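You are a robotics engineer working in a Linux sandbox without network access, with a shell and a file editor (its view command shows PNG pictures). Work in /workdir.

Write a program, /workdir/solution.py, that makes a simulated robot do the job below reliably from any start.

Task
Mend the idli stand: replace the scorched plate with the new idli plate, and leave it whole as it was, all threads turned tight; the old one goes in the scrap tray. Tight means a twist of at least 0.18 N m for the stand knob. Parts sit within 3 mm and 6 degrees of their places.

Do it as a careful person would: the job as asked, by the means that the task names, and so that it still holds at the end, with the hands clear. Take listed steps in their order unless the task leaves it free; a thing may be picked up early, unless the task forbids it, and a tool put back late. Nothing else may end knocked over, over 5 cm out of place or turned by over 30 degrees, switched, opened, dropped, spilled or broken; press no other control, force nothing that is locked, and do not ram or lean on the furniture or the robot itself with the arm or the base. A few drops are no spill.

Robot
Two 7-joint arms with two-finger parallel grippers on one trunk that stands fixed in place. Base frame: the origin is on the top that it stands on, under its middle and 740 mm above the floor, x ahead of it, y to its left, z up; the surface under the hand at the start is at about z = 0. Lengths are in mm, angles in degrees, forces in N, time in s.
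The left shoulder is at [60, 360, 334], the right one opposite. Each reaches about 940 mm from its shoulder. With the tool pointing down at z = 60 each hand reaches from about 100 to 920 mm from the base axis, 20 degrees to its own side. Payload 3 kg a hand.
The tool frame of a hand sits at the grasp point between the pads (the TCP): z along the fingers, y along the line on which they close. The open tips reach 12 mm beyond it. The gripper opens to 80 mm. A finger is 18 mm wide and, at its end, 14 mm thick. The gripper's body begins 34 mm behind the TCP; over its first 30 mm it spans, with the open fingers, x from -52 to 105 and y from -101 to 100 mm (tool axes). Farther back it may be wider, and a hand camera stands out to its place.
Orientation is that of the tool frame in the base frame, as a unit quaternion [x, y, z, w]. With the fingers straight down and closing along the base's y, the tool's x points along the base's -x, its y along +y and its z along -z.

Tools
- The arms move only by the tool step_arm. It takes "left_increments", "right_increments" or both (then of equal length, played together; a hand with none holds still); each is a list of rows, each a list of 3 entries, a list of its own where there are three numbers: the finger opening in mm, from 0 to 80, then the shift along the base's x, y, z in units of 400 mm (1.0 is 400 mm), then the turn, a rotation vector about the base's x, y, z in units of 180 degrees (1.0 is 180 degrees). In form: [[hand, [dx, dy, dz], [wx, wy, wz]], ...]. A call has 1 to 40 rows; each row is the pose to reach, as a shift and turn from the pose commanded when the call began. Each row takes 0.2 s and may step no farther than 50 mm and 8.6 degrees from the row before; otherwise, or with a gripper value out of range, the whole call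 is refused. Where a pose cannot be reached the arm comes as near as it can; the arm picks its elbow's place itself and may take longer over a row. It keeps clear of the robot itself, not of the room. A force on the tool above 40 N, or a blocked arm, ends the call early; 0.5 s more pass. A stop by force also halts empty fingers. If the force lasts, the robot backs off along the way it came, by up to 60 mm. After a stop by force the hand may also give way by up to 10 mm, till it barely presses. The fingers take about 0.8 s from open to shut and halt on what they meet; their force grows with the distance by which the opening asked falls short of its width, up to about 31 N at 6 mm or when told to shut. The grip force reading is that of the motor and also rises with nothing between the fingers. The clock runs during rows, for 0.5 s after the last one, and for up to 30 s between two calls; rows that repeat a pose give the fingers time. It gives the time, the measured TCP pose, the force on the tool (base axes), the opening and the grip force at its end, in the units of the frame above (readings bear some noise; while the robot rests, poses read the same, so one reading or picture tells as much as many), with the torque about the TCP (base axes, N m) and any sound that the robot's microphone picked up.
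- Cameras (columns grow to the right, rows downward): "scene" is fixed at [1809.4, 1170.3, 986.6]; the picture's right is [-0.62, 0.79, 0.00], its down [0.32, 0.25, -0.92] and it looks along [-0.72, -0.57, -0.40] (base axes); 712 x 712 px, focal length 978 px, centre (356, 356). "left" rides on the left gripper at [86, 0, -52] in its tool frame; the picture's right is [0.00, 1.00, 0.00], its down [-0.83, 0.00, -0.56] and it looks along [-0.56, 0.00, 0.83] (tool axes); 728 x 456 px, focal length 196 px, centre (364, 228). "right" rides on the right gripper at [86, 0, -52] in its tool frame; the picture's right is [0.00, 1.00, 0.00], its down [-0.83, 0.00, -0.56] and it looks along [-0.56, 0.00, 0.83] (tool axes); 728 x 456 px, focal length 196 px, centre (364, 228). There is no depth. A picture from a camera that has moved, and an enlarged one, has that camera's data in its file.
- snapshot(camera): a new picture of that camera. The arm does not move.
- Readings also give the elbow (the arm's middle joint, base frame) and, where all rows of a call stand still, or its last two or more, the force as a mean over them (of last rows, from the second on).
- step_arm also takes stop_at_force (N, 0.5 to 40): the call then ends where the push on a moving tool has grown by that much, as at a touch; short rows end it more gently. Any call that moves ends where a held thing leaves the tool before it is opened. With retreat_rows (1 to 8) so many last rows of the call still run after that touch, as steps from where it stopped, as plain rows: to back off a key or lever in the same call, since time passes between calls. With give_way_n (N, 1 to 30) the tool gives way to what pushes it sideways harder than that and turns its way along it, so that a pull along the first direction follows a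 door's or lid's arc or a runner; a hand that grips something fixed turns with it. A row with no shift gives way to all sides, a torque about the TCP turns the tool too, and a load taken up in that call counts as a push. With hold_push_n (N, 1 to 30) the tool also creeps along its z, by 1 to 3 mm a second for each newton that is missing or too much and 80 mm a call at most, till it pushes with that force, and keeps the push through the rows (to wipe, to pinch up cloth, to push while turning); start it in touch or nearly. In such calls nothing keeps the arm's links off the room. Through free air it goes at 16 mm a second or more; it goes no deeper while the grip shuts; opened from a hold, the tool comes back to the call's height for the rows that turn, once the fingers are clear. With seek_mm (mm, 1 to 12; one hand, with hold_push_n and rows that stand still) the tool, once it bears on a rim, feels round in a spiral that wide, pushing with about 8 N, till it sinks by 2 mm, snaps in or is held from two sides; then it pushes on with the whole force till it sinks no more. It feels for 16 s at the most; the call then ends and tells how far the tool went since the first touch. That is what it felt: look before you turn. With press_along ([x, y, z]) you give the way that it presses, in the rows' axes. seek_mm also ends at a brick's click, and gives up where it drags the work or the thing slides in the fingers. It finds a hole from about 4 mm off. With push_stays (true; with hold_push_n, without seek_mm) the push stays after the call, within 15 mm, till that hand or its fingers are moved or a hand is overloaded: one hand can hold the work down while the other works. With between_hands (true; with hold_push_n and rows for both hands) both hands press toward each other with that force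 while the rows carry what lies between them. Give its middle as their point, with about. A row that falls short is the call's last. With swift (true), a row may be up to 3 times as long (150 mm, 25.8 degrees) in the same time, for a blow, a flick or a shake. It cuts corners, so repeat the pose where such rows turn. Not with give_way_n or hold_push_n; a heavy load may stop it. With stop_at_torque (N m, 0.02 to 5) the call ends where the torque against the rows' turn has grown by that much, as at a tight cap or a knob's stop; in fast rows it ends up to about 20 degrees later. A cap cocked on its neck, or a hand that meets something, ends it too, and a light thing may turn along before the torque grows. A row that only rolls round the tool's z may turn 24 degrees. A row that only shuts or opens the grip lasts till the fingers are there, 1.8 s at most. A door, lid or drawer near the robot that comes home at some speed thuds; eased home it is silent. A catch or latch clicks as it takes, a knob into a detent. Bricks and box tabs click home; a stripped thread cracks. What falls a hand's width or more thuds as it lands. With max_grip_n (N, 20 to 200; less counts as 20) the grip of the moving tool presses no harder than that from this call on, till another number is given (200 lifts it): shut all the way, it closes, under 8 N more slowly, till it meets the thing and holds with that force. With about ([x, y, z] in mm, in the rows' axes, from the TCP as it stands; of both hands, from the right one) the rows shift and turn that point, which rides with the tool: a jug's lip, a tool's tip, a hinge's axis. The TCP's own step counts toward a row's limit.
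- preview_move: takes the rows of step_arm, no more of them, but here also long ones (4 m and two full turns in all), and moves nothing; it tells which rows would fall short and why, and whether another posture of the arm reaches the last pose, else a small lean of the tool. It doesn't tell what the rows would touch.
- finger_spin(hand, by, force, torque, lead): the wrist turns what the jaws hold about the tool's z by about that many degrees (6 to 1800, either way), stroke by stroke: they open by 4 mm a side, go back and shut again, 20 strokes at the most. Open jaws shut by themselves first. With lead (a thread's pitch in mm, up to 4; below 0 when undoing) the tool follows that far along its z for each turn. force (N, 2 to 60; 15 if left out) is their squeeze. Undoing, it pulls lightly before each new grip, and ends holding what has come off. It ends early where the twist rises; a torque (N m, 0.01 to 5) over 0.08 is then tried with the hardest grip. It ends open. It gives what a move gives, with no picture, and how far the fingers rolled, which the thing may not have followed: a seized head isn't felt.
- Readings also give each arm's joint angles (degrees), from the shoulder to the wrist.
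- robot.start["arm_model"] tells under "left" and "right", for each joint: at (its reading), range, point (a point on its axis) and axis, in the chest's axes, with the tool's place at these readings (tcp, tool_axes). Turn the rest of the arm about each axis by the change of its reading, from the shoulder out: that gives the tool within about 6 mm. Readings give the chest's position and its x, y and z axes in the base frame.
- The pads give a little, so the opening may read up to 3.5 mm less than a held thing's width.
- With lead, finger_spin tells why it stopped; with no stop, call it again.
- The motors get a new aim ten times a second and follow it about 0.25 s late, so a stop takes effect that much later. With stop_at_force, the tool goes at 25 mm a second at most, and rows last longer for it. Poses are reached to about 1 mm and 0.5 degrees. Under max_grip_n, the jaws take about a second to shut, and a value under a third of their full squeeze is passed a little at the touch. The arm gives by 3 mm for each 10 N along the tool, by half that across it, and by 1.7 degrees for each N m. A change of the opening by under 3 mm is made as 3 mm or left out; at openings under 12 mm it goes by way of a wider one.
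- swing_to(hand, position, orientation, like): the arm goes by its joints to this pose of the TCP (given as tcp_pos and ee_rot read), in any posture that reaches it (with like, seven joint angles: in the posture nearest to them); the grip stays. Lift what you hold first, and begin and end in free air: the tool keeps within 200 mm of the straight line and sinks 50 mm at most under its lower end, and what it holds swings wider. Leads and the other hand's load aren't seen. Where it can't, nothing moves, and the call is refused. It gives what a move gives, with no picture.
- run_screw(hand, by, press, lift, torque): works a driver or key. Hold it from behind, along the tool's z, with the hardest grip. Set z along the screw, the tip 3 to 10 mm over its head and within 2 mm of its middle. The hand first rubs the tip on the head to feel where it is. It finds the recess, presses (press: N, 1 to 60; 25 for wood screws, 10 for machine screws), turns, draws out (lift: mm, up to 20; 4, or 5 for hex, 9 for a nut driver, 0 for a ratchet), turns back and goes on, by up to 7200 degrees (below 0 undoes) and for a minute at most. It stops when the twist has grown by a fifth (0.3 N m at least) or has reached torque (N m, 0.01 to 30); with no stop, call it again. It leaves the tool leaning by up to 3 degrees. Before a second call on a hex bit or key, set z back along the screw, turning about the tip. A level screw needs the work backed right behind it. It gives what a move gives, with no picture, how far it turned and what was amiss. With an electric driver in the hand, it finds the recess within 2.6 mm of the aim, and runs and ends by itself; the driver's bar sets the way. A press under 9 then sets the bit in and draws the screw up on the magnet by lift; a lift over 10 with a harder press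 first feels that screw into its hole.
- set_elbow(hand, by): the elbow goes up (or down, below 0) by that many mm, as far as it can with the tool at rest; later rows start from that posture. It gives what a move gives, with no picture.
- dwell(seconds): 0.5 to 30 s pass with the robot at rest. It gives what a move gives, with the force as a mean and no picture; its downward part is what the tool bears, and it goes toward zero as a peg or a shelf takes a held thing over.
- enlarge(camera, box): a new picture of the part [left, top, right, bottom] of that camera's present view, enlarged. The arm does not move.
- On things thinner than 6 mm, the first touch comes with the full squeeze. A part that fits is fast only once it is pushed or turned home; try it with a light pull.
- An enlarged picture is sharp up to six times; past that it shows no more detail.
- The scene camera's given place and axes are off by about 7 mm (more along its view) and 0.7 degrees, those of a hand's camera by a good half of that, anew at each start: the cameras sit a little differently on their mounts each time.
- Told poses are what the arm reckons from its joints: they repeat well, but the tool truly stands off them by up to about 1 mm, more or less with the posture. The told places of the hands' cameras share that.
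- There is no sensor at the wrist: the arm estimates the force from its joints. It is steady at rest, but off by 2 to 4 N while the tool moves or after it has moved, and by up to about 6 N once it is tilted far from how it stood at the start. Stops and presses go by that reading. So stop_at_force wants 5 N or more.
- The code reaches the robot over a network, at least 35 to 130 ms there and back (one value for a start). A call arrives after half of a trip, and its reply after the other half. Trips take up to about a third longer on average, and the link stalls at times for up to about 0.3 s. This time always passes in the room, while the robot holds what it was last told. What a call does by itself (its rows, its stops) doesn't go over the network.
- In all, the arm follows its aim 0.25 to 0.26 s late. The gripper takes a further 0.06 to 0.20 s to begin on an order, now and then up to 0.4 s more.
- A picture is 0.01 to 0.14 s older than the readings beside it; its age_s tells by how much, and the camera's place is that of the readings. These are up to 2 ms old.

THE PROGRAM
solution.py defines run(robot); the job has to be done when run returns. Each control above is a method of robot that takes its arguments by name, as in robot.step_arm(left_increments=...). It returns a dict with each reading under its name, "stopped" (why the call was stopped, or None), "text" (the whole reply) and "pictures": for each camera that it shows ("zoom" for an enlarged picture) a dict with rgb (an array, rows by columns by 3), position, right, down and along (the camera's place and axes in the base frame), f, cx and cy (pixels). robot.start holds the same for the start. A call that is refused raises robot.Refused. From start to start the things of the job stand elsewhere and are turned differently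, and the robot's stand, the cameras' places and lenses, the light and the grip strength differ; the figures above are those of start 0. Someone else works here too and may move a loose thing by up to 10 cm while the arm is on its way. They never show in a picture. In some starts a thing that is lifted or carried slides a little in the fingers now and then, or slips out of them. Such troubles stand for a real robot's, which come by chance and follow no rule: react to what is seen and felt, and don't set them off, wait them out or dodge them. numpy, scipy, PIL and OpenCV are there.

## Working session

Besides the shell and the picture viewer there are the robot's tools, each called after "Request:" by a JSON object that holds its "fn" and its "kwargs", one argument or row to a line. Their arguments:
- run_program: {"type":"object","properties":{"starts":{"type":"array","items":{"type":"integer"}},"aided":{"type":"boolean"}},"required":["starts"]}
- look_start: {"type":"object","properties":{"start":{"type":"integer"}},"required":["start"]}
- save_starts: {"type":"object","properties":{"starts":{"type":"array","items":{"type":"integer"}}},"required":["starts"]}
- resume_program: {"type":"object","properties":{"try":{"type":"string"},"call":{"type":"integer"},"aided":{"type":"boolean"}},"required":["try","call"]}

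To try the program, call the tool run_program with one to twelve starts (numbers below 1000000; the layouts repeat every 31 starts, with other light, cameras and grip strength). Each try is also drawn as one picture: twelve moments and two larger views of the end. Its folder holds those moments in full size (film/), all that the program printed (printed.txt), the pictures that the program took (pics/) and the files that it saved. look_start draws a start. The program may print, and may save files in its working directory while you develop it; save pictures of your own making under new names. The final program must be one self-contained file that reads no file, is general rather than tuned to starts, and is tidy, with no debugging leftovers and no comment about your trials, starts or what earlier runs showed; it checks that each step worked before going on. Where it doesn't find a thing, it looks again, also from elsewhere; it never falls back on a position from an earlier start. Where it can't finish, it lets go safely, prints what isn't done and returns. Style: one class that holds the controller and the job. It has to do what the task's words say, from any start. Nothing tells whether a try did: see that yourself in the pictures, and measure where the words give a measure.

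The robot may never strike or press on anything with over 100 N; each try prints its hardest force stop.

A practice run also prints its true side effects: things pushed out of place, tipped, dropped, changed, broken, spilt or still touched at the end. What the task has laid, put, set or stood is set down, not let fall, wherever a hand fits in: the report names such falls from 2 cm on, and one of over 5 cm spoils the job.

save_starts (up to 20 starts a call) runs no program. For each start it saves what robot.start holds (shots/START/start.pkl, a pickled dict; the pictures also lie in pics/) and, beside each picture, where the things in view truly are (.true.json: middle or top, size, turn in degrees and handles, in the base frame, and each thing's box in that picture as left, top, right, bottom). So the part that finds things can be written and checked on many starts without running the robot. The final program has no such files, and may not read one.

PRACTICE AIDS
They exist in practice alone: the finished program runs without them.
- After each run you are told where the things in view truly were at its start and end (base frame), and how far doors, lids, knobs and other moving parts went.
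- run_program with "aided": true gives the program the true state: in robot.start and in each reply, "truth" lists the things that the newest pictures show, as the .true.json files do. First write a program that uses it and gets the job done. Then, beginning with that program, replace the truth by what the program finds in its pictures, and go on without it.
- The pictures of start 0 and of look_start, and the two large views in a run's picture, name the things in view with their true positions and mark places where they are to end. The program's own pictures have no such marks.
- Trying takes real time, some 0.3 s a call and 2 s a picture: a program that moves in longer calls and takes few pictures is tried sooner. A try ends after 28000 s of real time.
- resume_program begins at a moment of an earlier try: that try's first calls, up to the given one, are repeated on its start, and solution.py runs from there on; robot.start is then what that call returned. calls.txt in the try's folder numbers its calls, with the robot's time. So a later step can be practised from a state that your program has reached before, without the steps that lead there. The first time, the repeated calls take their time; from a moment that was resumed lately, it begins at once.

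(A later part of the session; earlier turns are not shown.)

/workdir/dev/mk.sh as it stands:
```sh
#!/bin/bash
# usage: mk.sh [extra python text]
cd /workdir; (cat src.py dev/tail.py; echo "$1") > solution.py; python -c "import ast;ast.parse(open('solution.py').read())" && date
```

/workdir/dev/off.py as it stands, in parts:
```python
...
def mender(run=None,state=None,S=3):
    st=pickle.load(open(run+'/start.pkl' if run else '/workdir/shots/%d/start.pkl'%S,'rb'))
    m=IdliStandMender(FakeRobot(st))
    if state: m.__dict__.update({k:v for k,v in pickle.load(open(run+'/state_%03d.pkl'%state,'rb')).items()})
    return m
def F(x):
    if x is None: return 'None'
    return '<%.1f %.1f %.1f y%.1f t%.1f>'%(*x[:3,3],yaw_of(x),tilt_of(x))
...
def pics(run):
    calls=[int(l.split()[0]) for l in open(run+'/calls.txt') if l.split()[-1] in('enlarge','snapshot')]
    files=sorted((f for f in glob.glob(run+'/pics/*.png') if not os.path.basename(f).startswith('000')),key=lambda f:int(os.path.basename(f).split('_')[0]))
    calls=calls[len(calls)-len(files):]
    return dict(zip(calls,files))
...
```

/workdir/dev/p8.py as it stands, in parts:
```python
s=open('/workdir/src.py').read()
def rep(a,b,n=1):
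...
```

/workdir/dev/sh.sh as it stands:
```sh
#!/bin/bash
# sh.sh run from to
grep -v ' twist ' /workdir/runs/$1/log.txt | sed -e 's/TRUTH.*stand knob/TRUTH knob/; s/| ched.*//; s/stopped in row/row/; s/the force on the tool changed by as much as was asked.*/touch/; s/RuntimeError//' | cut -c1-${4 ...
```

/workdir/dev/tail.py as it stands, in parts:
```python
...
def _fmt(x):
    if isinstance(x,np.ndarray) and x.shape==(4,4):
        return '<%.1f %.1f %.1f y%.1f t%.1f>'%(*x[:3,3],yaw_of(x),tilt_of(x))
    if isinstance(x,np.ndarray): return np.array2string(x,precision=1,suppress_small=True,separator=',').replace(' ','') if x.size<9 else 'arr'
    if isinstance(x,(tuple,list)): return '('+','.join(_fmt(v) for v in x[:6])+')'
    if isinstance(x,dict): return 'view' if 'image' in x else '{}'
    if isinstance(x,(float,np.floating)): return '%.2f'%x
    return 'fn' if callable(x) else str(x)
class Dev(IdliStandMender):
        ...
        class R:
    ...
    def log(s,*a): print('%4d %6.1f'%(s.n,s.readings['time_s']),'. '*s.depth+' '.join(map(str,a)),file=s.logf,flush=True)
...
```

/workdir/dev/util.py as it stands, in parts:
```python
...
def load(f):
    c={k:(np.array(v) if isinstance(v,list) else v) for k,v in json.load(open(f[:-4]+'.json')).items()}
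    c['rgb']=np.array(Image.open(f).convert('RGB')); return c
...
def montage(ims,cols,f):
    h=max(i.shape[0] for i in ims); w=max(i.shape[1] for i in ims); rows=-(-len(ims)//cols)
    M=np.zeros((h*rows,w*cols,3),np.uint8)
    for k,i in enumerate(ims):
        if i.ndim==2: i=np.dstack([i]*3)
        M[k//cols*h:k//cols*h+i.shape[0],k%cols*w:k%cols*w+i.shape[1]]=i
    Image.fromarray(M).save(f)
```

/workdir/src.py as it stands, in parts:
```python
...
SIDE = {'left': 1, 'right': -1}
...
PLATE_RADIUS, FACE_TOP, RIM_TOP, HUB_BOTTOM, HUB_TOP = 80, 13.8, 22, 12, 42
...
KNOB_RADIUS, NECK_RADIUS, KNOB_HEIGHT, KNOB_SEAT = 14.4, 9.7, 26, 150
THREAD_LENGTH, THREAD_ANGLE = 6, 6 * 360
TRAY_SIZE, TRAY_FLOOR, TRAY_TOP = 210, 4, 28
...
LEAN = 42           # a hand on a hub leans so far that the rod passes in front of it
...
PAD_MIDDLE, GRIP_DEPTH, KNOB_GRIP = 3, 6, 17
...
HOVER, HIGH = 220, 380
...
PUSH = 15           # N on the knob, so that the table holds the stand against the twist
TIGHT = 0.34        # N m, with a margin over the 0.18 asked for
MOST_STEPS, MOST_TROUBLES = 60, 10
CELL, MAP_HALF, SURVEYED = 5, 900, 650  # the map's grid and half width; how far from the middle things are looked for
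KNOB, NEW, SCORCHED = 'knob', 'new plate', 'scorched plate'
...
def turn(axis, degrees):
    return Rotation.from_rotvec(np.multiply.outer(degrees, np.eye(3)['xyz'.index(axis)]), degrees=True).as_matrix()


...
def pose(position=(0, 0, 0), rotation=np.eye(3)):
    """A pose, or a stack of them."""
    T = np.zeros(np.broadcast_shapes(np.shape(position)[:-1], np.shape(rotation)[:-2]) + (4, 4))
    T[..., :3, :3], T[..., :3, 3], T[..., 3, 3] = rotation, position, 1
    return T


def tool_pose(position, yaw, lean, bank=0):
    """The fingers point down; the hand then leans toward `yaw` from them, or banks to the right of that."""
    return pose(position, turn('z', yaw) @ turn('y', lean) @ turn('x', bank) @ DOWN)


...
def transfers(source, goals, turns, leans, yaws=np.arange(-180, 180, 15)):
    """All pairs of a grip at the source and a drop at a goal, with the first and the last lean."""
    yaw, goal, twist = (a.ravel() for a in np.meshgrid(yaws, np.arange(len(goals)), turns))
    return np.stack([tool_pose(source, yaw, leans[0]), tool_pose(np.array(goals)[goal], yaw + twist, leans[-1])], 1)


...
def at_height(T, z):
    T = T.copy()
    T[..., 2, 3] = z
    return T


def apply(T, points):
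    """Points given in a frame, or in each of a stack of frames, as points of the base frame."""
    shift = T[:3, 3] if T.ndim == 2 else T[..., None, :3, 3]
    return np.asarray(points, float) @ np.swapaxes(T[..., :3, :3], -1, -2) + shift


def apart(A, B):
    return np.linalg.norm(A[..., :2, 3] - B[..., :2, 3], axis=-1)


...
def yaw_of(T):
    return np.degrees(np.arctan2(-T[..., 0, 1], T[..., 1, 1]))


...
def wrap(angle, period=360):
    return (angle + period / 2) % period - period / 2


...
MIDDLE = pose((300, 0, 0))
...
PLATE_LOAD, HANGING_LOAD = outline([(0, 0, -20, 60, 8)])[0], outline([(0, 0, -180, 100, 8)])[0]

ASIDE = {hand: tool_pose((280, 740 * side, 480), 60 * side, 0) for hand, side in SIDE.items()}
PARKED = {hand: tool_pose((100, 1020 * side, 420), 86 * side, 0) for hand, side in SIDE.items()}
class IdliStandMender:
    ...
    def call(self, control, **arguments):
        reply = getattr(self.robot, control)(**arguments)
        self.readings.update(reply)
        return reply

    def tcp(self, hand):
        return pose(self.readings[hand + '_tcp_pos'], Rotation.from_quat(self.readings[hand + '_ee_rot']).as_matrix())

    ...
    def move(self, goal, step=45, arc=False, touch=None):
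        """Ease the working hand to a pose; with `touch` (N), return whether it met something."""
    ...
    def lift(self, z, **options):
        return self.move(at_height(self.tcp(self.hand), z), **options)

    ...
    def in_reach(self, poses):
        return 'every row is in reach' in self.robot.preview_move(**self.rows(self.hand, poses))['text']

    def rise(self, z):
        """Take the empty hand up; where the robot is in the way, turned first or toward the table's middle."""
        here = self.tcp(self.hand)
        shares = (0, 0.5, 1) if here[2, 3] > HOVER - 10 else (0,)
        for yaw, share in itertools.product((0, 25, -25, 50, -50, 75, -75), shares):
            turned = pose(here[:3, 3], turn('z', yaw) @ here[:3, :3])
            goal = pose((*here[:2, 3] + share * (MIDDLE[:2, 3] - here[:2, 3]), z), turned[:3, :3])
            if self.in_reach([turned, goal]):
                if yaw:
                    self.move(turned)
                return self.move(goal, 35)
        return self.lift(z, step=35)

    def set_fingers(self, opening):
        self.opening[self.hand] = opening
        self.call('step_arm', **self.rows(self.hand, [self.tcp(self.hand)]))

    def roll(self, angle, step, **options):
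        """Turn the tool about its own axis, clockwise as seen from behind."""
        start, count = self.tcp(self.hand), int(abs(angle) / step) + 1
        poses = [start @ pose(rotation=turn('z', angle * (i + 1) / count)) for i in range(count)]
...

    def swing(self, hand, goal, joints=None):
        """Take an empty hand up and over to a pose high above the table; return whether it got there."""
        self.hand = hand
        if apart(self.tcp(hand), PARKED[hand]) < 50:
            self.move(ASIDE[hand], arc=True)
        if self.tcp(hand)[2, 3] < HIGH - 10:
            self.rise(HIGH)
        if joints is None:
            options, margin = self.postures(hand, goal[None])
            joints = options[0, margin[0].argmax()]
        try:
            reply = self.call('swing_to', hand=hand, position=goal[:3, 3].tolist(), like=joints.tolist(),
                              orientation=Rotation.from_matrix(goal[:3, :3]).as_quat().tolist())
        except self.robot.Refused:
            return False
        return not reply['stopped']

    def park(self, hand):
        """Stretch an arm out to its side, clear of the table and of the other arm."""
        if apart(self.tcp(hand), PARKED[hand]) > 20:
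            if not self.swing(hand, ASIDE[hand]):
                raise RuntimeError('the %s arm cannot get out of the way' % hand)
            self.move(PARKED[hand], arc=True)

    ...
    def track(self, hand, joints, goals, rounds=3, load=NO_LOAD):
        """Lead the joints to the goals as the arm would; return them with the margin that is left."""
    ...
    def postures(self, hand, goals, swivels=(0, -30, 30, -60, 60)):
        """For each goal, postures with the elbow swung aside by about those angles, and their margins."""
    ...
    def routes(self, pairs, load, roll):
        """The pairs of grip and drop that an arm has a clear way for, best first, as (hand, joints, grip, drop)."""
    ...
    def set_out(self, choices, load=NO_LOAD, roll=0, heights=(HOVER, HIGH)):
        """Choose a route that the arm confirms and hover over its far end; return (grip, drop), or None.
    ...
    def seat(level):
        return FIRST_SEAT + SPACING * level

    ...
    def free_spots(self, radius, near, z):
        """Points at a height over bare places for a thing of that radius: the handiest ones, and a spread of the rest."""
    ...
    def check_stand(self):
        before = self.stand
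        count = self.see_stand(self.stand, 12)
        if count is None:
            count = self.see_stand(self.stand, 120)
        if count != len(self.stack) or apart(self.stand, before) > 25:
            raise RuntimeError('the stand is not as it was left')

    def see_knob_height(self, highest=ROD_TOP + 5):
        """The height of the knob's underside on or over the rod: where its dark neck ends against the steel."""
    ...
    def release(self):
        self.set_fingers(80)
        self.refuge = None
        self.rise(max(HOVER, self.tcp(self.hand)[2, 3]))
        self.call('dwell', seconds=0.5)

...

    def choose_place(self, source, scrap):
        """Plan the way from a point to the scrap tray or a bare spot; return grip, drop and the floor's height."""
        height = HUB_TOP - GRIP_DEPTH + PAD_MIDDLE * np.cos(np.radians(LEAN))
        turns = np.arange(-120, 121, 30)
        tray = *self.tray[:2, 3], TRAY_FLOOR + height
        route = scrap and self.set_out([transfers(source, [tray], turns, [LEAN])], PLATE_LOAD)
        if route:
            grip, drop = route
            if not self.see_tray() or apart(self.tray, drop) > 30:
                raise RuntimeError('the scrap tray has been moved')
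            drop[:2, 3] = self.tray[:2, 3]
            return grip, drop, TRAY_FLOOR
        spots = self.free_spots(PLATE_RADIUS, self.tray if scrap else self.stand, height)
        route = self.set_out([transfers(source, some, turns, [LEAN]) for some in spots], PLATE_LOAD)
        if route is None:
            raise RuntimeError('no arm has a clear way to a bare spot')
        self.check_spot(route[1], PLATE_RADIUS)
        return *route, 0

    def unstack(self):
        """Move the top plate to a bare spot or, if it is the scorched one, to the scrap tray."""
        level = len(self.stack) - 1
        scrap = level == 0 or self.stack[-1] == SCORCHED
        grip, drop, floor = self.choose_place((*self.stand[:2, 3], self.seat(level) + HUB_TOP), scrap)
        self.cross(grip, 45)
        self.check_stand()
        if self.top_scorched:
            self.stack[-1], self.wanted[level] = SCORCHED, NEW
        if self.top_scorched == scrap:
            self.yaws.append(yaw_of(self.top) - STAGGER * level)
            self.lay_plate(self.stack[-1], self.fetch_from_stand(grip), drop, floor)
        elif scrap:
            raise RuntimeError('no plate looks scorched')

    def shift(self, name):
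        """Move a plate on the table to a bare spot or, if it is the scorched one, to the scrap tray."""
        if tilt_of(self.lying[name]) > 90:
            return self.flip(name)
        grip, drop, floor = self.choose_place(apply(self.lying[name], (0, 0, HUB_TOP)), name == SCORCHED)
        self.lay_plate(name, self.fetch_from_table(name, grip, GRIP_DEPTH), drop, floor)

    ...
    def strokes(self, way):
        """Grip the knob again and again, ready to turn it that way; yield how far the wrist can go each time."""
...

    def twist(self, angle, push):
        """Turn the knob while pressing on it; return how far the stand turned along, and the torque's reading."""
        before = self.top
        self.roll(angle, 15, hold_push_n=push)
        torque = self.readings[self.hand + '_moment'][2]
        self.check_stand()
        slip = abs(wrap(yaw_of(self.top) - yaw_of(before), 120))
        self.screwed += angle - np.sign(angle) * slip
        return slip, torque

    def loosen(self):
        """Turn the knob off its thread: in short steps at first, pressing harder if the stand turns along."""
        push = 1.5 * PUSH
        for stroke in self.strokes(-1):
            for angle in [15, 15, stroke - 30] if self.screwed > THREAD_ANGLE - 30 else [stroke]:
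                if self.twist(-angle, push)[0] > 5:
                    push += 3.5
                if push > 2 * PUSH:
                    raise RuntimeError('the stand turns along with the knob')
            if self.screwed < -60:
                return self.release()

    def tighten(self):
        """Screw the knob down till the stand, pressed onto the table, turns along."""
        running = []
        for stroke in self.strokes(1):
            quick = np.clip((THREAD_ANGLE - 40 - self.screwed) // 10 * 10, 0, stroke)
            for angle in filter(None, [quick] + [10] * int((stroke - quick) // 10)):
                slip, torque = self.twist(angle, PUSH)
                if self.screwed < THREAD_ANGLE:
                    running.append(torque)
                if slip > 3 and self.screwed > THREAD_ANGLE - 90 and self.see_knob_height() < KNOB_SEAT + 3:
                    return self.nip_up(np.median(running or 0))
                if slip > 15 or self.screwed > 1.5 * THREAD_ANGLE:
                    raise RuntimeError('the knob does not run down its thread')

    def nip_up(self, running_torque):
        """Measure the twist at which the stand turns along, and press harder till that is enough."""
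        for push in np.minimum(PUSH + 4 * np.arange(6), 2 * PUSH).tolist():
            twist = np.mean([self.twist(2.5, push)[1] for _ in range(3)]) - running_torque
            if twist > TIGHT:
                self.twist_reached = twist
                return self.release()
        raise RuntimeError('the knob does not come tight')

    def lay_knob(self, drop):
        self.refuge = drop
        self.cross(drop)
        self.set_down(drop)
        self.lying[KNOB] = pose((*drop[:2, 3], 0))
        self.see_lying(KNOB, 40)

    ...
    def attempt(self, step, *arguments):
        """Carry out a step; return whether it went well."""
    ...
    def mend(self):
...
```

```bash
cd /workdir && echo == 96; grep -B26 -A12 -m1 'does not come tight' runs/037_start96/log.txt | grep -v see_stand | cut -c1-260; grep ' twist ' runs/037_start96/log.txt | tail -7 | cut -c1-140; echo == 91; tail -12 runs/037_start91/log.txt | cut -c1-260; echo == 90; dev/sh.sh 037_start90 285 420 200 | head -32
```

```text
== 96
 686 1025.2 . twist r -> (0.00,0.15) <379.7 236.9 166.4 y-62.7 t179.3> 29.9 41.0
 688 1026.9 . twist r -> (0.00,0.07) <379.8 237.0 166.4 y-65.0 t179.2> 29.9 41.0
 690 1028.5 . twist r -> (0.08,0.05) <379.8 237.0 166.3 y-67.8 t179.1> 29.9 40.8
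 692 1030.2 . twist r -> (0.06,0.31) <379.9 237.0 166.3 y-70.1 t178.9> 29.9 41.2
 694 1031.8 . twist r -> (0.07,0.14) <380.0 237.0 166.2 y-72.5 t178.8> 29.9 40.6
 696 1033.6 . twist r -> (0.01,0.07) <380.0 237.1 166.1 y-75.1 t178.9> 29.9 40.7
 698 1035.2 . twist r -> (0.09,0.12) <379.9 236.9 166.1 y-77.7 t179.0> 29.9 40.8
 700 1036.9 . twist r -> (0.02,0.11) <379.9 236.9 166.0 y-80.2 t179.0> 29.9 41.2
 702 1038.5 . twist r -> (0.05,0.05) <379.9 236.9 165.9 y-82.6 t179.0> 29.9 41.1
 704 1040.2 . twist r -> (0.08,0.20) <380.0 236.8 165.8 y-85.1 t179.0> 29.9 41.0
 705 1040.2 . EXTRA {'right hand out of reach, approached as far as the arm can': "row 4 (row 4: the arm would meet the robot's body; short by 0.0 mm and 1.0 degrees)"}
 706 1042.3 . twist r -> (0.02,0.28) <379.9 236.7 165.6 y-87.4 t179.0> 29.9 41.5
 707 1042.3 . EXTRA {'right hand out of reach, approached as far as the arm can': "row 4 (row 4: the arm would meet the robot's body; short by 0.0 mm and 3.0 degrees)"}
 708 1044.0 . twist r -> (0.01,0.28) <379.8 236.6 165.6 y-87.4 t178.9> 29.9 41.2
 708 1044.0 . ! tighten RuntimeError('the knob does not come tight') at ['tighten', 'nip_up'] <379.8 236.6 165.6 y-87.4 t178.9> 29.9
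 708 1044.0 > recover
 710 1045.9 . PREVIEW right hand would fall short: row 2 (row 2: the arm would meet the robot's body; short by 38.0 mm and 1.0 degrees; another posture of the arm reaches the last pose)
 712 1047.7 . ! recover RuntimeError('the right hand fell short of its goal') at ['recover', 'let_go', 'release', 'rise', 'move'] <377.1 233.5 149.5 y-62.1 t179.7> 79.9
 712 1047.7 > recover
 722 1062.3 TRUTH stand foot [380, 234, 82] y-52 t0 | idli plate [380, 234, 39] y-53 t0 | idli plate [379, 233, 69] y7 t0 | idli plate [380, 233, 99] y-53 t0 | idli plate [379, 233, 129] y7 t0 | stand knob [380, 234, 163] y69 t0 | ched plate [270, -15, 25] y-2
 722 1062.3 > tighten
 726 1072.3 . set_out r -> (<379.6 232.6 167.0 y30.0 t180.0>,<379.6 232.6 167.0 y30.0 t180.0>) [62 28 -1 96  0 56 32]
 741 1087.0 . twist r -> (0.23,0.14) <379.4 233.6 166.7 y94.6 t179.8> 28.6 41.1
 759 1101.8 . twist r -> (9.63,0.73) <380.2 235.3 166.0 y5.5 t179.4> 28.6 40.8
 762 1103.6 . twist r -> (2.37,0.45) <380.3 235.3 166.0 y2.8 t179.3> 28.6 41.3
 764 1105.2 . twist r -> (2.22,0.50) <380.1 235.4 165.9 y0.5 t179.3> 28.6 40.9
 766 1106.8 . twist r -> (2.04,0.60) <379.8 235.9 165.9 y-2.1 t179.2> 28.6 41.2
 768 1108.5 . twist r -> (0.14,0.66) <379.8 235.9 165.9 y-4.1 t179.1> 28.6 41.1
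 770 1110.1 . twist r -> (1.13,0.53) <380.2 236.3 165.8 y-6.8 t179.1> 28.6 41.0
 772 1111.8 . twist r -> (2.16,0.58) <380.8 236.2 165.9 y-9.3 t179.1> 28.6 40.7
== 91
 817 1217.1 . see_stand r -> 4 <252.2 243.7 107.9 y-52.3 t0.3> False q0.58
 817 1217.1 . twist r -> (0.50,0.48) <250.3 247.9 166.6 y112.8 t179.1> 28.7 30.1
 819 1218.7 . see_stand r -> 4 <251.7 243.9 107.9 y-54.2 t0.2> False q0.58
 819 1218.7 . twist r -> (1.90,0.60) <249.8 248.1 166.6 y110.4 t179.0> 28.7 30.4
 821 1220.3 . see_stand r -> 4 <251.4 243.2 107.8 y-56.2 t0.3> False q0.58
 821 1220.3 . twist r -> (1.95,0.63) <249.9 247.5 166.5 y108.1 t179.1> 28.7 30.5
 826 1224.5 TRUTH stand foot [252, 242, 82] y-26 t0 | idli plate [251, 241, 39] y-147 t0 | idli plate [251, 242, 69] y34 t0 | idli plate [252, 242, 99] y93 t0 | idli plate [252, 242, 129] y34 t0 | stand knob [252, 242, 163] y1 t0 | ched plate [256, -85, 25] y-
 826 1224.5 > inspect
 834 1242.4 . see_stand l -> 4 <252.2 242.1 108.0 y-56.3 t0.9> False q0.82
 838 1246.2 . see_lying l scorched plate 110 -> <256.4 -86.3 4.5 y0.5 t0.8> q0.72
 839 1246.2 TRUTH stand foot [252, 242, 82] y-26 t0 | idli plate [251, 241, 39] y-147 t0 | idli plate [251, 242, 69] y34 t0 | idli plate [252, 242, 99] y93 t0 | idli plate [252, 242, 129] y34 t0 | stand knob [252, 242, 163] y1 t0 | ched plate [256, -85, 25] y-
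 840 1246.2 REFUSED swing_to it found no way there; nothing moved
== 90
 289  448.2 . see_held l -> <-24.8 0.0 29.1 y-68.6 t138.3> q0.70 <534.3 -305.1 181.7 y-121.0 t0.4>
 291  450.7 . STOP step_arm left [534.0, -305.5, 38.3] F [-0.7, 2.3, 0.1] M [-0.31, -0.04, -0.05] w 20.2 row 10 (left hand): touch
 296  458.1 . see_lying l plate 3 25 -> <534.1 -304.7 -0.1 y-121.2 t0.0> q0.93
 297  458.1 TRUTH knob [255, 11, 13] y26 t0 
 297  458.1 > unstack
 303  469.6 . set_out l -> (<309.2 195.1 90.0 y60.0 t138.0>,<465.0 605.0 38.2 y60.0 t138.0>) [ -4  13 -38  97  20 113  17]
 308  477.5 . see_stand l -> 2 <308.9 197.0 49.0 y23.7 t3.0> False q0.88
 318  489.8 . grip_top l -> None <309.8 196.1 87.0 y59.6 t140.6> 21.6 42.7
 321  498.1 . see_held l -> <-24.0 0.6 29.1 y28.5 t138.0> q0.68 <307.8 197.2 182.1 y23.7 t3.0>
 326  511.2 . see_held l -> <-24.3 0.7 29.2 y28.5 t138.0> q0.64 <464.4 605.1 182.4 y24.2 t0.3>
 328  513.7 . STOP step_arm left [465.8, 606.2, 37.7] F [-1.6, 1.7, 4.3] M [-0.05, -0.2, 0.3] w 21.6 row 10 (left hand): touch
 333  521.0 . see_lying l plate 2 25 -> <464.7 605.3 -0.1 y24.1 t0.0> q0.94
 334  521.0 TRUTH knob [255, 11, 13] y26 t0 
 334  521.0 > shift new plate
 341  538.5 . PREVIEW right hand would fall short: row 15, 16, 17 (row 15: the arm would meet the other arm; short by 3.0 mm and 0.0 degrees; another posture of the arm reaches the last pose)
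 344  541.8 . PREVIEW right hand would fall short: row 15, 16, 17 (row 15: the arm would meet the other arm; short by 5.0 mm and 1.0 degrees; another posture of the arm reaches the last pose)
 347  543.5 . PREVIEW right hand would fall short: row 15, 16, 17 (row 15: the arm would meet the other arm; short by 4.0 mm and 1.0 degrees; another posture of the arm reaches the last pose)
 348  543.5 . set_out r -> None [ 45   7 -23 111 -46  54 -88]
 348  543.5 . ! shift ('no arm has a clear way to a bare spot') at ['shift', 'choose_place'] <674.7 -199.6 379.5 y135.2 t137.9> 79.6
 348  543.5 > recover
 355  550.1 . see_stand r -> 1 <308.8 196.7 18.0 y-36.5 t4.1> True q0.76
 356  550.1 TRUTH knob [255, 11, 13] y26 t0 
 356  550.1 > shift new plate
 358  553.8 . PREVIEW right hand would fall short: row 15, 16, 17 (row 15: the arm would meet the other arm; short by 6.0 mm and 1.0 degrees; another posture of the arm reaches the last pose)
 361  557.9 . PREVIEW right hand would fall short: row 15, 16, 17 (row 15: the arm would meet the other arm; short by 6.0 mm and 1.0 degrees; another posture of the arm reaches the last pose)
 364  559.7 . PREVIEW right hand would fall short: row 15, 16, 17 (row 15: the arm would meet the other arm; short by 4.0 mm and 1.0 degrees; another posture of the arm reaches the last pose)
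 365  559.7 . set_out r -> None [ 46   7 -24 111 -46  54 -88]
 365  559.7 . ! shift ('no arm has a clear way to a bare spot') at ['shift', 'choose_place'] <674.9 -199.3 379.3 y135.1 t138.0> 79.6
 365  559.7 > recover
 372  566.3 . see_stand r -> 1 <308.3 196.8 17.6 y-36.5 t3.7> True q0.74
 373  566.3 TRUTH knob [255, 11, 13] y26 t0 
 373  566.3 > shift new plate
```

```bash
cd /workdir && cp src.py dev/src_v5.py && cat > dev/p9.py <<'EOF'
s=open('/workdir/src.py').read()
def rep(a,b,n=1):
    global s
    assert s.count(a)==n,(s.count(a),a)
    s=s.replace(a,b)
a=s.index("    def rise("); b=s.index("    def set_fingers(")
s=s[:a]+'''    def rise(self, z):
        """Take the empty hand up; where the robot is in the way, turned first and then toward the table's middle."""
        hand, here = self.hand, self.tcp(self.hand)
        if not self.in_reach([at_height(here, z)]):
            yaw, share = (a.ravel() for a in np.meshgrid(np.arange(-90, 91, 15), (0, 0.3, 0.6, 1)))
            turned = pose(here[:3, 3], turn('z', yaw) @ here[:3, :3])
            goals = pose(share[:, None] * (MIDDLE - here)[:3, 3] * (1, 1, 0)) @ at_height(turned, z)
            ways = np.stack([turned, at_height(turned, max(here[2, 3], HOVER - 20)), goals], 1)
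            joints, merit = np.tile(self.readings[hand + '_joint angles'], (len(ways), 1)), -abs(yaw) / 5 - 20 * share
            for T in ways.swapaxes(0, 1):
                joints, margin = self.track(hand, joints, T, 8)
                merit += margin
            for way in ways[np.argsort(-merit)[:20]]:
                if self.in_reach(way):
                    return [self.move(T, 35) for T in way]
            if here[2, 3] > HOVER - 25 and self.swing_to(AHEAD[hand]):
                return None
        return self.lift(z, step=35)

'''+s[b:]
a=s.index("    def swing("); b=s.index("    def park(")
s=s[:a]+'''    def swing_to(self, goal, joints=None):
        if joints is None:
            options, margin = self.postures(self.hand, goal[None])
            joints = options[0, margin[0].argmax()]
        try:
            reply = self.call('swing_to', hand=self.hand, position=goal[:3, 3].tolist(), like=joints.tolist(),
                              orientation=Rotation.from_matrix(goal[:3, :3]).as_quat().tolist())
        except self.robot.Refused:
            return False
        return not reply['stopped']

    def swing(self, hand, goal, joints=None):
        """Take an empty hand up and over to a pose high above the table; return whether it got there."""
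        self.hand = hand
        if apart(self.tcp(hand), PARKED[hand]) < 50:
            self.move(ASIDE[hand], arc=True)
        if self.tcp(hand)[2, 3] < HIGH - 10:
            self.rise(HIGH)
        return self.swing_to(goal, joints) or self.swing_to(AHEAD[hand]) and self.swing_to(goal, joints)

'''+s[b:]
rep("ASIDE = {hand:","AHEAD = {hand: tool_pose((500, 260 * side, 480), 0, 0) for hand, side in SIDE.items()}\nASIDE = {hand:")
rep("def choose_place(self, source, scrap):","def choose_place(self, source, scrap, leans):")
rep('''        height = HUB_TOP - GRIP_DEPTH + PAD_MIDDLE * np.cos(np.radians(LEAN))
        turns = np.arange(-120, 121, 30)
        tray = *self.tray[:2, 3], TRAY_FLOOR + height
        route = scrap and self.set_out([transfers(source, [tray], turns, [LEAN])], PLATE_LOAD)
''','''        def set_out(*places):
            turns = np.arange(-120, 121, 30)
            return self.set_out([transfers(source, goals, turns, [lean]) for lean in leans for goals in places], PLATE_LOAD)

        height = HUB_TOP - GRIP_DEPTH + PAD_MIDDLE
        route = scrap and set_out([(*self.tray[:2, 3], TRAY_FLOOR + height)])
''')
rep('''        spots = self.free_spots(PLATE_RADIUS, self.tray if scrap else self.stand, height)
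        route = self.set_out([transfers(source, some, turns, [LEAN]) for some in spots], PLATE_LOAD)
''','''        route = set_out(*self.free_spots(PLATE_RADIUS, self.tray if scrap else self.stand, height))
''')
rep("self.seat(level) + HUB_TOP), scrap)","self.seat(level) + HUB_TOP), scrap, [LEAN])")
rep("        grip, drop, floor = self.choose_place(apply(self.lying[name], (0, 0, HUB_TOP)), name == SCORCHED)\n",
    "        grip, drop, floor = self.choose_place(apply(self.lying[name], (0, 0, HUB_TOP)), name == SCORCHED, [LEAN, 25, 5])\n")
a=s.index("    def twist("); b=s.index("    def loosen(")
s=s[:a]+'''    def twist(self, angle, push, steps=1):
        """Turn the knob while pressing on it; return how far the stand turned along, and the torque's mean reading."""
        before, torques = self.top, []
        for _ in range(steps):
            self.roll(angle / steps, 15, hold_push_n=push)
            torques.append(self.readings[self.hand + '_moment'][2])
        self.check_stand()
        slip = abs(wrap(yaw_of(self.top) - yaw_of(before), 120))
        self.screwed += angle - np.sign(angle) * slip
        return slip, np.mean(torques)

'''+s[b:]
a=s.index("    def tighten("); b=s.index("    def lay_knob(")
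s=s[:a]+'''    def tighten(self):
        """Screw the knob down till the twist is ample; press harder if the stand turns along before that."""
        push, running = PUSH, []
        for stroke in self.strokes(1):
            quick = np.clip(THREAD_ANGLE - 20 - self.screwed, 0, stroke) // NIP * NIP
            for angle in filter(None, [quick] + [NIP] * int((stroke - quick) // NIP)):
                slip, torque = self.twist(angle, min(push, 2 * PUSH), 3 if angle == NIP else 1)
                if self.screwed < THREAD_ANGLE:
                    running.append(torque)
                twist, turned_along = torque - np.median(running or 0), slip > 2 and angle == NIP
                if twist > (TIGHT if turned_along else 1.5 * TIGHT) and angle == NIP and self.knob_is_down():
                    self.twist_reached = twist
                    return self.release()
                push += 4 * turned_along
                if slip > 15 or push > 3 * PUSH or self.screwed > 1.3 * THREAD_ANGLE:
                    raise RuntimeError('the knob does not come tight')

    def knob_is_down(self):
        return self.see_knob_height() < KNOB_SEAT + 3

'''+s[b:]
rep("TIGHT = 0.34        # N m, with a margin over the 0.18 asked for\n","TIGHT = 0.32        # N m, with a margin over the 0.18 asked for\nNIP = 7.5           # the last of the thread is taken in turns of this size\n")
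open('/workdir/src.py','w').write(s)
EOF
python dev/p9.py && cat > dev/r90d.py <<'EOF'
import sys,time; sys.path.insert(0,'/workdir/dev')
from off import *
m=mender('/workdir/runs/037_start90',334)
print({k:F(v) for k,v in m.lying.items()})
def so(choices,load):
    for m.cruise in (HOVER,HIGH):
      for p in choices:
        t=time.time(); R=m.routes(p,load,0); print(m.cruise,len(p),len(R),round(time.time()-t,1))
        for r in R[:2]: print('   ',r[0],r[1].round(),F(r[2]),F(r[3]), m.postures(r[0],r[2][None])[1].max().round())
m.set_out=so
try: m.shift(NEW)
except RuntimeError: pass
EOF
python dev/r90d.py; grep -n -E "^ *(17[5-9]|18[0-3]) " runs/037_start97/calls.txt; ls runs/037_start97/state*
```

```text
{'new plate': '<263.9 309.1 8.2 y43.9 t12.3>', 'knob': '<255.0 10.0 0.0 y-0.0 t0.0>', 'plate 4': '<290.2 536.0 0.2 y82.5 t0.1>', 'plate 3': '<534.1 -304.7 -0.1 y-121.2 t0.0>', 'plate 2': '<464.7 605.3 -0.1 y24.1 t0.0>'}
220 2592 0 0.2
220 3672 0 0.3
220 2592 0 0.5
220 3672 0 0.6
220 2592 0 0.6
220 3672 0 0.8
380 2592 1 0.3
    right [  29.    1.  -12.  127.   -7.   10. -172.] <272.5 306.7 49.2 y-105.0 t138.0> <675.0 -165.0 39.0 y-165.0 t138.0> 1.0
380 3672 2 0.4
    right [ 16.   7.   7. 110. -49.  56. -86.] <272.5 306.7 49.2 y-105.0 t138.0> <675.0 -200.0 39.0 y135.0 t138.0> 1.0
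    right [ 48.   7. -26. 111. -45.  54. -88.] <272.5 306.7 49.2 y-105.0 t138.0> <675.0 -200.0 39.0 y135.0 t138.0> 1.0
380 2592 18 0.8
    right [  49.    8.  -27.  108.  -16.   45. -133.] <272.5 306.7 49.2 y-105.0 t155.0> <675.0 -130.0 39.0 y165.0 t155.0> 12.0
    right [  47.    6.  -28.  112.  -16.   44. -135.] <272.5 306.7 49.2 y-105.0 t155.0> <675.0 -165.0 39.0 y165.0 t155.0> 12.0
380 3672 24 1.0
    right [  46.    9.  -28.  106.  -22.   57. -106.] <272.5 306.7 49.2 y-105.0 t155.0> <675.0 -200.0 39.0 y135.0 t155.0> 12.0
    right [ 41.  21. -24.  86. -15.  83. -69.] <272.5 306.7 49.2 y-30.0 t155.0> <675.0 -200.0 39.0 y90.0 t155.0> 10.0
380 2592 258 1.5
    right [  13.   17.   10.   90.   -8.   72. -110.] <272.5 306.7 49.2 y135.0 t175.0> <675.0 -130.0 39.0 y135.0 t175.0> 16.0
    right [  14.   16.    9.   91.   -7.   70. -125.] <272.5 306.7 49.2 y150.0 t175.0> <675.0 -130.0 39.0 y150.0 t175.0> 21.0
380 3672 284 2.0
    right [ -17.  -25.   -3.  138.   -2.   62. -169.] <272.5 306.7 49.2 y150.0 t175.0> <465.0 -515.0 39.0 y150.0 t175.0> 21.0
    right [ -23.   -3.   10.  116.    0.   62. -178.] <272.5 306.7 49.2 y165.0 t175.0> <605.0 -480.0 39.0 y165.0 t175.0> 21.0
175:175 280.2 s step_arm
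176:176 283.6 s step_arm
177:177 283.7 s enlarge
178:178 285.7 s step_arm
179:179 285.8 s preview_move
180:180 285.8 s preview_move
181:181 287.4 s step_arm
182:182 288.4 s step_arm
183:183 289.2 s step_arm
runs/037_start97/state_000.pkl
runs/037_start97/state_073.pkl
runs/037_start97/state_182.pkl
runs/037_start97/state_210.pkl
runs/037_start97/state_236.pkl
runs/037_start97/state_262.pkl
runs/037_start97/state_288.pkl
```

```bash
cd /workdir && cat > dev/p10.py <<'EOF'
s=open('/workdir/src.py').read()
a=s.index("    def rise("); b=s.index("    def set_fingers(")
s=s[:a]+'''    def ways_up(self, z):
        """Ways from here to a height: straight up, then the roomiest that turn first and veer to the table's middle."""
        here = self.tcp(self.hand)
        yield [at_height(here, z)]
        yaw, share = (a.ravel() for a in np.meshgrid(np.arange(-90, 91, 15), (0, 0.3, 0.6, 1)))
        turned = pose(here[:3, 3], turn('z', yaw) @ here[:3, :3])
        goals = pose(np.outer(share, (MIDDLE - here)[:3, 3] * (1, 1, 0))) @ at_height(turned, z)
        ways = np.stack([turned, at_height(turned, max(here[2, 3], HOVER - 20)), goals], 1)
        joints, merit = np.tile(self.readings[self.hand + '_joint angles'], (len(ways), 1)), -abs(yaw) / 5 - 20 * share
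        for T in ways.swapaxes(0, 1):
            joints, margin = self.track(self.hand, joints, T, 8)
            merit += margin
        yield from ways[np.argsort(-merit)[:20]]

    def rise(self, z):
        """Take the empty hand up, keeping clear of the robot."""
        way = next(filter(self.in_reach, self.ways_up(z)), None)
        if way is not None:
            for T in way:
                self.move(T, 35)
        elif self.tcp(self.hand)[2, 3] < HOVER - 25 or not self.swing_to(AHEAD[self.hand]):
            self.lift(z, step=35)

'''+s[b:]
open('/workdir/src.py','w').write(s)
EOF
python dev/p10.py && cat > dev/h6.py <<'EOF'
RESUME='/workdir/runs/037_start97/state_210.pkl'; MOST_TROUBLES=4
def HOOK(d):
    d.log('at',_fmt(d.tcp('left')),d.readings['left_joint angles'])
    d.call('step_arm',left_increments=[[80,[0,0,-10/400],[0,0,0]]]*3); d.log('down10',_fmt(d.tcp('left')),d.readings['text'][:200])
    d.call('step_arm',left_increments=[[80,[0,0,10/400],[0,0,0]]]*3); d.log('up10',_fmt(d.tcp('left')))
    d.attempt(d.recover); d.mend()
EOF
dev/mk.sh "$(cat dev/h6.py)"
```

```text
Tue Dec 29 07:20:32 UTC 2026
```

Request:
{"fn": "resume_program", "kwargs": {
  "try": "037_start97",
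  "call": 210,
  "aided": true
}}

```text
start 97: the program ran to its end; ended at 767 s after 336 calls; force stops 4, the hardest at 50 N; side effects: none; picture: runs/038_start97/film.png
truly, at the start (base frame, mm): idli stand foot middle [132.0, -186.0, 82.0], turned -95.0 degrees; idli plate middle [252.0, -2.0, 21.0], turned -107.0 degrees; idli plate middle [132.0, -186.0, 69.0], turned -36.0 degrees; idli plate middle [132.0, -185.0, 99.0], turned -95.0 degrees; idli plate middle [133.0, -186.0, 129.0], turned -35.0 degrees; stand knob middle [132.0, -186.0, 163.0], turned -95.0 degrees; scorched plate middle [132.0, -186.0, 39.0], turned -95.0 degrees; scrap top [311.0, -436.0, 4.0], turned -119.0 degrees; scrap tray middle [311.0, -436.0, 14.0], turned -119.0 degrees; idli stand leaflet middle [648.0, -247.0, 133.0], turned -83.0 degrees
truly, at the end (base frame, mm): idli stand foot middle [135.0, -195.0, 82.0], turned -80.0 degrees; idli plate middle [136.0, -194.0, 39.0], turned -81.0 degrees; idli plate middle [136.0, -194.0, 69.0], turned 101.0 degrees; idli plate middle [136.0, -195.0, 99.0], turned -78.0 degrees; idli plate middle [429.0, 47.0, 21.0], turned -15.0 degrees; stand knob middle [324.0, -201.0, 13.0], turned -10.0 degrees; scorched plate middle [312.0, -436.0, 25.0], turned -111.0 degrees; scrap top [311.0, -437.0, 4.0], turned -119.0 degrees
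restack: something is in the way of the right hand
recover: the right hand stopped in row 2 (right hand): the force on the tool passed its limit at 50 N (the readings are from after the stop); the commanded pose is now the measured one
recover: the right hand stopped in row 2 (right hand): the force on the tool passed its limit at 50 N (the readings are from after the stop); the commanded pose is now the measured one
recover: the right hand stopped in row 2 (right hand): the force on the tool passed its limit at 49 N (the readings are from after the stop); the commanded pose is now the measured one
recover: the right hand stopped in row 2 (right hand): the force on the tool passed its limit at 49 N (the readings are from after the stop); the commanded pose is now the measured one
let go: something lies under what the right hand is setting down
Not done: the stand lacks plates; the knob has not been screwed on tight; the work has not been looked over.
```

```bash
cd /workdir; R=$(ls -d runs/*_start97 | tail -1); grep -v -E ' twist |see_stand|see_held|see_lying|STOP.*changed by' $R/log.txt | sed -e 's/would fall short//; s/the arm would meet//; s/TRUTH.*stand knob/TRUTH knob/; s/| ched.*//' | cut -c1-190 | head -90;  grep ' twist ' $R/log.txt | tail -14 | cut -c1-120
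```

```text
 210  296.0 at <131.4 -193.6 248.5 y50.4 t179.5> [147.3, 18.1, -67.3, 121.6, 20.4, 53.1, 118.8]
 211  297.2 down10 <131.6 -193.7 238.6 y50.4 t179.5> time_s: 297.2
left_tcp_pos: [131.6, -193.7, 238.6]
left_ee_rot: [-0.426, 0.905, -0.001, 0.004]
left_wrist_force: [-1.7, -1.7, -2.5]
left_mean force: [-1.55, -1.72, -2.48]
left_moment: [0.29, -0.1, -0.
 212  298.4 up10 <131.3 -193.6 248.6 y50.4 t179.5>
 212  298.4 > recover
 217  301.1 . PREVIEW left hand : row 1 (row 1:  the other arm; short by 132.0 mm and 0.0 degrees; another posture of the arm reaches the last pose)
 218  301.1 . PREVIEW left hand : row 1, 2, 3 (row 1:  the other arm; short by 0.0 mm and 77.0 degrees; another posture of the arm reaches the last pose)
 219  301.1 . PREVIEW left hand : row 1, 2, 3 (row 1:  the other arm; short by 0.0 mm and 31.0 degrees; another posture of the arm reaches the last pose)
 220  301.1 . PREVIEW left hand : row 1, 2, 3 (row 1:  the other arm; short by 0.0 mm and 77.0 degrees; another posture of the arm reaches the last pose)
 221  301.1 . PREVIEW left hand : row 1, 2 (row 1:  the other arm; short by 0.0 mm and 17.0 degrees; another posture of the arm reaches the last pose)
 222  301.1 . PREVIEW left hand : row 1, 2, 3 (row 1:  the other arm; short by 0.0 mm and 61.0 degrees; another posture of the arm reaches the last pose)
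 223  301.1 . PREVIEW left hand : row 1, 2, 3 (row 1:  the other arm; short by 0.0 mm and 17.0 degrees; another posture of the arm reaches the last pose)
 224  301.1 . PREVIEW left hand : row 1, 2 (row 1:  the other arm; short by 0.0 mm and 17.0 degrees; another posture of the arm reaches the last pose)
 225  301.1 . PREVIEW left hand : row 1, 2, 3 (row 1:  the other arm; short by 0.0 mm and 47.0 degrees; another posture of the arm reaches the last pose)
 226  301.1 . PREVIEW left hand : row 1, 2, 3 (row 1:  the other arm; short by 0.0 mm and 31.0 degrees; another posture of the arm reaches the last pose)
 227  301.1 . PREVIEW left hand : row 1, 2, 3 (row 1:  the other arm; short by 0.0 mm and 61.0 degrees; another posture of the arm reaches the last pose)
 228  301.1 . PREVIEW left hand : row 3 (row 3:  the other arm; short by 131.0 mm and 2.0 degrees; another posture of the arm reaches the last pose)
 229  301.1 . PREVIEW left hand : row 1, 2, 3 (row 1:  the other arm; short by 0.0 mm and 77.0 degrees; another posture of the arm reaches the last pose)
 230  301.1 . PREVIEW left hand : row 1, 2, 3 (row 1:  the other arm; short by 0.0 mm and 17.0 degrees; another posture of the arm reaches the last pose)
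 231  301.1 . PREVIEW left hand : row 1, 2, 3 (row 1:  the other arm; short by 0.0 mm and 47.0 degrees; another posture of the arm reaches the last pose)
 232  301.1 . PREVIEW left hand : row 1, 2, 3 (row 1:  the other arm; short by 0.0 mm and 31.0 degrees; another posture of the arm reaches the last pose)
 233  301.1 . PREVIEW left hand : row 1, 2, 3 (row 1:  the other arm; short by 0.0 mm and 77.0 degrees; another posture of the arm reaches the last pose)
 234  301.1 . PREVIEW left hand : row 1, 2, 3 (row 1:  the other arm; short by 0.0 mm and 61.0 degrees; another posture of the arm reaches the last pose)
 235  301.1 . PREVIEW left hand : row 1, 2, 3 (row 1:  the other arm; short by 0.0 mm and 47.0 degrees; another posture of the arm reaches the last pose)
 246  326.0 TRUTH knob [132, -195, 169] y-9 t0 
 246  326.0 > take_knob_off
 253  346.4 . set_out l -> (<132.4 -194.6 167.0 y-120.0 t180.0>,<325.0 -200.0 17.0 y-120.0 t180.0>) [ 72  19  -8 110   4  51 -58]
 263  357.9 . close_on l knob (23,36) -> None <132.8 -194.1 173.3 y-120.1 t179.7> 28.8 40.1
 277  377.0 TRUTH knob [324, -201, 13] y-10 t0 
 277  377.0 > unstack
 283  388.1 . set_out l -> (<132.3 -194.0 150.0 y30.0 t138.0>,<430.0 45.0 39.0 y30.0 t138.0>) [ 47  12 -20 123  39  77  37]
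 297  404.6 . grip_top l -> None <134.1 -194.1 147.3 y30.4 t138.1> 20.2 40.1
 311  427.5 TRUTH knob [324, -201, 13] y-10 t0 
 311  427.5 > unstack
 317  436.9 . set_out l -> (<132.7 -195.3 120.0 y30.0 t138.0>,<220.0 185.0 39.0 y-0.0 t138.0>) [ 41 -22 -10 160  18  79  24]
 326  449.9 . grip_top l -> None <134.2 -194.5 116.0 y29.9 t138.0> 21.6 39.7
 340  473.6 TRUTH knob [324, -201, 13] y-10 t0 
 340  473.6 > unstack
 346  483.6 . set_out l -> (<133.1 -195.2 90.0 y30.0 t138.0>,<395.0 255.0 39.0 y30.0 t138.0>) [ 26  -3 -21 140  22  80  24]
 360  503.5 . grip_top l -> None <134.6 -195.3 86.3 y29.5 t138.0> 20.5 40.1
 374  531.5 TRUTH knob [324, -201, 13] y-10 t0 
 374  531.5 > unstack
 383  550.0 . set_out r -> (<133.4 -196.0 60.0 y75.0 t138.0>,<315.8 -432.4 43.0 y45.0 t138.0>) [ -4 -21   7 159 -26  76 -29]
 397  567.3 . grip_top r -> None <134.5 -193.7 66.1 y75.0 t138.2> 21.2 39.8
 411  592.1 TRUTH knob [324, -201, 13] y-10 t0 
 411  592.1 > restack
 417  600.3 . set_out r -> (<252.9 -2.9 44.0 y45.0 t138.0>,<133.4 -195.2 63.0 y72.1 t138.0>) [ 58 -28  12 164   2  86  -7]
 432  615.9 . close_on r new plate (19,24) -> None <254.5 -0.4 39.9 y44.7 t137.8> 21.6 39.7
 447  634.5 . thread r <134.8 -192.5 57.6 y72.1 t137.8> 134 -> None <135.0 -192.4 182.7 y72.0 t137.6> 21.6 40.2
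 455  645.9 TRUTH knob [324, -201, 13] y-10 t0 
 455  645.9 > restack
 461  652.6 . set_out r -> (<395.3 255.2 43.1 y-45.0 t138.0>,<134.7 -195.2 93.0 y71.2 t138.0>) [ 63 -28   6 164   0  86  -4]
 476  671.5 . close_on r plate 2 (19,24) -> None <396.7 253.8 39.3 y-44.8 t138.2> 21.6 39.9
 491  693.4 . thread r <135.1 -191.8 86.9 y71.3 t138.1> 104 -> None <135.3 -192.1 182.0 y71.5 t137.9> 21.2 40.1
 499  703.7 TRUTH knob [324, -201, 13] y-10 t0 
 499  703.7 > restack
 505  710.3 . set_out r -> (<219.9 185.5 42.7 y30.0 t138.0>,<134.7 -195.6 123.0 y60.5 t138.0>) [ 58 -27   5 164   4  86   0]
 517  724.6 . close_on r plate 3 (19,24) -> None <221.8 187.0 38.2 y30.1 t137.8> 20.5 40.3
 529  742.6 . thread r <136.0 -192.9 115.8 y56.3 t137.7> 74 -> None <136.5 -193.6 180.6 y56.4 t137.8> 20.2 40.2
 531  745.4 . ! restack RuntimeError('something is in the way of the right hand') at ['restack', 'push'] <136.3 -192.5 168.8 y56.2 t137.9> 20.2
 531  745.4 > recover
 532  745.4 . STOP step_arm right [137.1, -192.3, 161.8] F [-1.8, 1.7, 3.1] M [0.09, -0.33, -0.02] w 20.2 stopped in row 2 (right hand): the force on the tool passed its limit at 50 N (the r
 532  745.4 . EXTRA {'stops so far': '1, the hardest at 50 N'}
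 532  746.4 . ! recover RuntimeError('the right hand stopped in row 2 (right hand): the force on the tool passed its limit at 50 N (the readings are from after the stop); the commanded pose 
 532  746.4 > recover
 533  746.4 . STOP step_arm right [137.0, -192.1, 161.7] F [-1.1, -0.2, 4.1] M [0.03, -0.07, -0.01] w 20.2 stopped in row 2 (right hand): the force on the tool passed its limit at 50 N (the 
 533  746.4 . EXTRA {'stops so far': '2, the hardest at 50 N'}
 533  747.5 . ! recover RuntimeError('the right hand stopped in row 2 (right hand): the force on the tool passed its limit at 50 N (the readings are from after the stop); the commanded pose 
 533  747.5 > recover
 534  747.5 . STOP step_arm right [136.9, -191.8, 161.7] F [-0.9, 0.5, 4.8] M [0.09, -0.17, -0.15] w 20.2 stopped in row 2 (right hand): the force on the tool passed its limit at 49 N (the r
 534  747.5 . EXTRA {'stops so far': '3, the hardest at 50 N'}
 534  748.4 . ! recover RuntimeError('the right hand stopped in row 2 (right hand): the force on the tool passed its limit at 49 N (the readings are from after the stop); the commanded pose 
 534  748.4 > recover
 535  748.4 . STOP step_arm right [137.0, -191.8, 161.6] F [-1.0, -0.4, 6.3] M [0.03, -0.19, 0.05] w 20.2 stopped in row 2 (right hand): the force on the tool passed its limit at 49 N (the r
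 535  748.4 . EXTRA {'stops so far': '4, the hardest at 50 N'}
 535  749.4 . ! recover RuntimeError('the right hand stopped in row 2 (right hand): the force on the tool passed its limit at 49 N (the readings are from after the stop); the commanded pose 
 536  749.4 EXTRA {'stops so far': '4, the hardest at 50 N'}
 537  750.4 EXTRA {'stops so far': '4, the hardest at 50 N'}
 538  751.6 EXTRA {'stops so far': '4, the hardest at 50 N'}
 539  752.8 EXTRA {'stops so far': '4, the hardest at 50 N'}
 541  754.1 EXTRA {'stops so far': '4, the hardest at 50 N'}
 542  755.6 EXTRA {'stops so far': '4, the hardest at 50 N'}
 544  756.7 EXTRA {'stops so far': '4, the hardest at 50 N'}
 545  758.9 EXTRA {'stops so far': '4, the hardest at 50 N'}
 546  763.0 EXTRA {'stops so far': '4, the hardest at 50 N'}
```

```bash
cd /workdir && R=runs/038_start97; awk '$1+0>=499 && $1+0<=532' $R/log.txt | sed -e 's/the force on the tool changed by as much as was asked.*/touch/' | cut -c1-420; tail -3 $R/log.txt | cut -c1-300; ls $R/film; cat > dev/v97.py <<'EOF'
import sys; sys.path.insert(0,'/workdir/dev')
from off import *
run='/workdir/runs/038_start97'
P=pics(run); ks=sorted(P)[-3:]; print(ks)
ims=[load(P[k])['rgb'] for k in ks]
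montage(ims,2,'/tmp/m1.png')
EOF
python dev/v97.py
```

```text
 499  703.7 TRUTH stand foot [134, -195, 82] y-80 t0 | idli plate [134, -195, 39] y-81 t0 | idli plate [134, -195, 69] y101 t0 | idli plate [219, 186, 21] y-110 t0 | idli plate [429, 47, 21] y-15 t0 | stand knob [324, -201, 13] y-10 t0 | ched plate [312, -436, 25] y-111 t0
 499  703.7 > restack
 505  710.3 . set_out r -> (<219.9 185.5 42.7 y30.0 t138.0>,<134.7 -195.6 123.0 y60.5 t138.0>) [ 58 -27   5 164   4  86   0]
 506  710.3 . see_stand r -> 2 <134.6 -195.6 48.3 y10.7 t0.1> False q0.93
 509  715.0 . see_lying r plate 3 110 -> <219.8 185.9 0.4 y-80.0 t0.3> q0.82
 512  717.9 . see_lying r plate 3 20 -> <220.0 185.9 0.4 y-80.1 t0.1> q0.88
 517  724.6 . close_on r plate 3 (19,24) -> None <221.8 187.0 38.2 y30.1 t137.8> 20.5 40.3
 521  729.6 . see_held r -> <-23.3 -0.3 30.1 y111.2 t137.8> q0.68 <219.9 185.1 182.6 y-75.9 t0.3>
 524  735.9 . see_held r -> <-23.2 -0.4 30.0 y111.2 t137.7> q0.67 <134.6 -195.1 181.5 y-49.5 t0.2>
 529  742.6 . thread r <136.0 -192.9 115.8 y56.3 t137.7> 74 -> None <136.5 -193.6 180.6 y56.4 t137.8> 20.2 40.2
 530  742.6 . STOP step_arm right [136.3, -192.8, 170.9] F [-2.6, 1.3, -0.7] M [0.06, -0.46, 0.38] w 20.2 stopped in row 4 (right hand): touch
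 531  744.2 . STOP step_arm right [136.3, -192.5, 168.8] F [-1.2, 0.6, -1.2] M [-0.04, -0.33, 0.23] w 20.2 stopped in row 3 (right hand): touch
 531  745.4 . ! restack RuntimeError('something is in the way of the right hand') at ['restack', 'push'] <136.3 -192.5 168.8 y56.2 t137.9> 20.2
 531  745.4 > recover
 532  745.4 . STOP step_arm right [137.1, -192.3, 161.8] F [-1.8, 1.7, 3.1] M [0.09, -0.33, -0.02] w 20.2 stopped in row 2 (right hand): the force on the tool passed its limit at 50 N (the readings are from after the {}
 532  745.4 . EXTRA {'stops so far': '1, the hardest at 50 N'}
 532  746.4 . ! recover RuntimeError('the right hand stopped in row 2 (right hand): the force on the tool passed its limit at 50 N (the readings are from after the stop); the commanded pose is now the measured one') at ['recover', 'let_go', 'set_down', 'move'] <137.1 -192.3 161.8 y55.9 t137.1> 20.2
 532  746.4 > recover
 544  756.7 EXTRA {'stops so far': '4, the hardest at 50 N'}
 545  758.9 EXTRA {'stops so far': '4, the hardest at 50 N'}
 546  763.0 EXTRA {'stops so far': '4, the hardest at 50 N'}
00_0s.png
01_40s.png
02_66s.png
03_106s.png
04_137s.png
05_192s.png
06_240s.png
07_335s.png
08_416s.png
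09_581s.png
10_683s.png
11_767s.png
[512, 521, 524]
```

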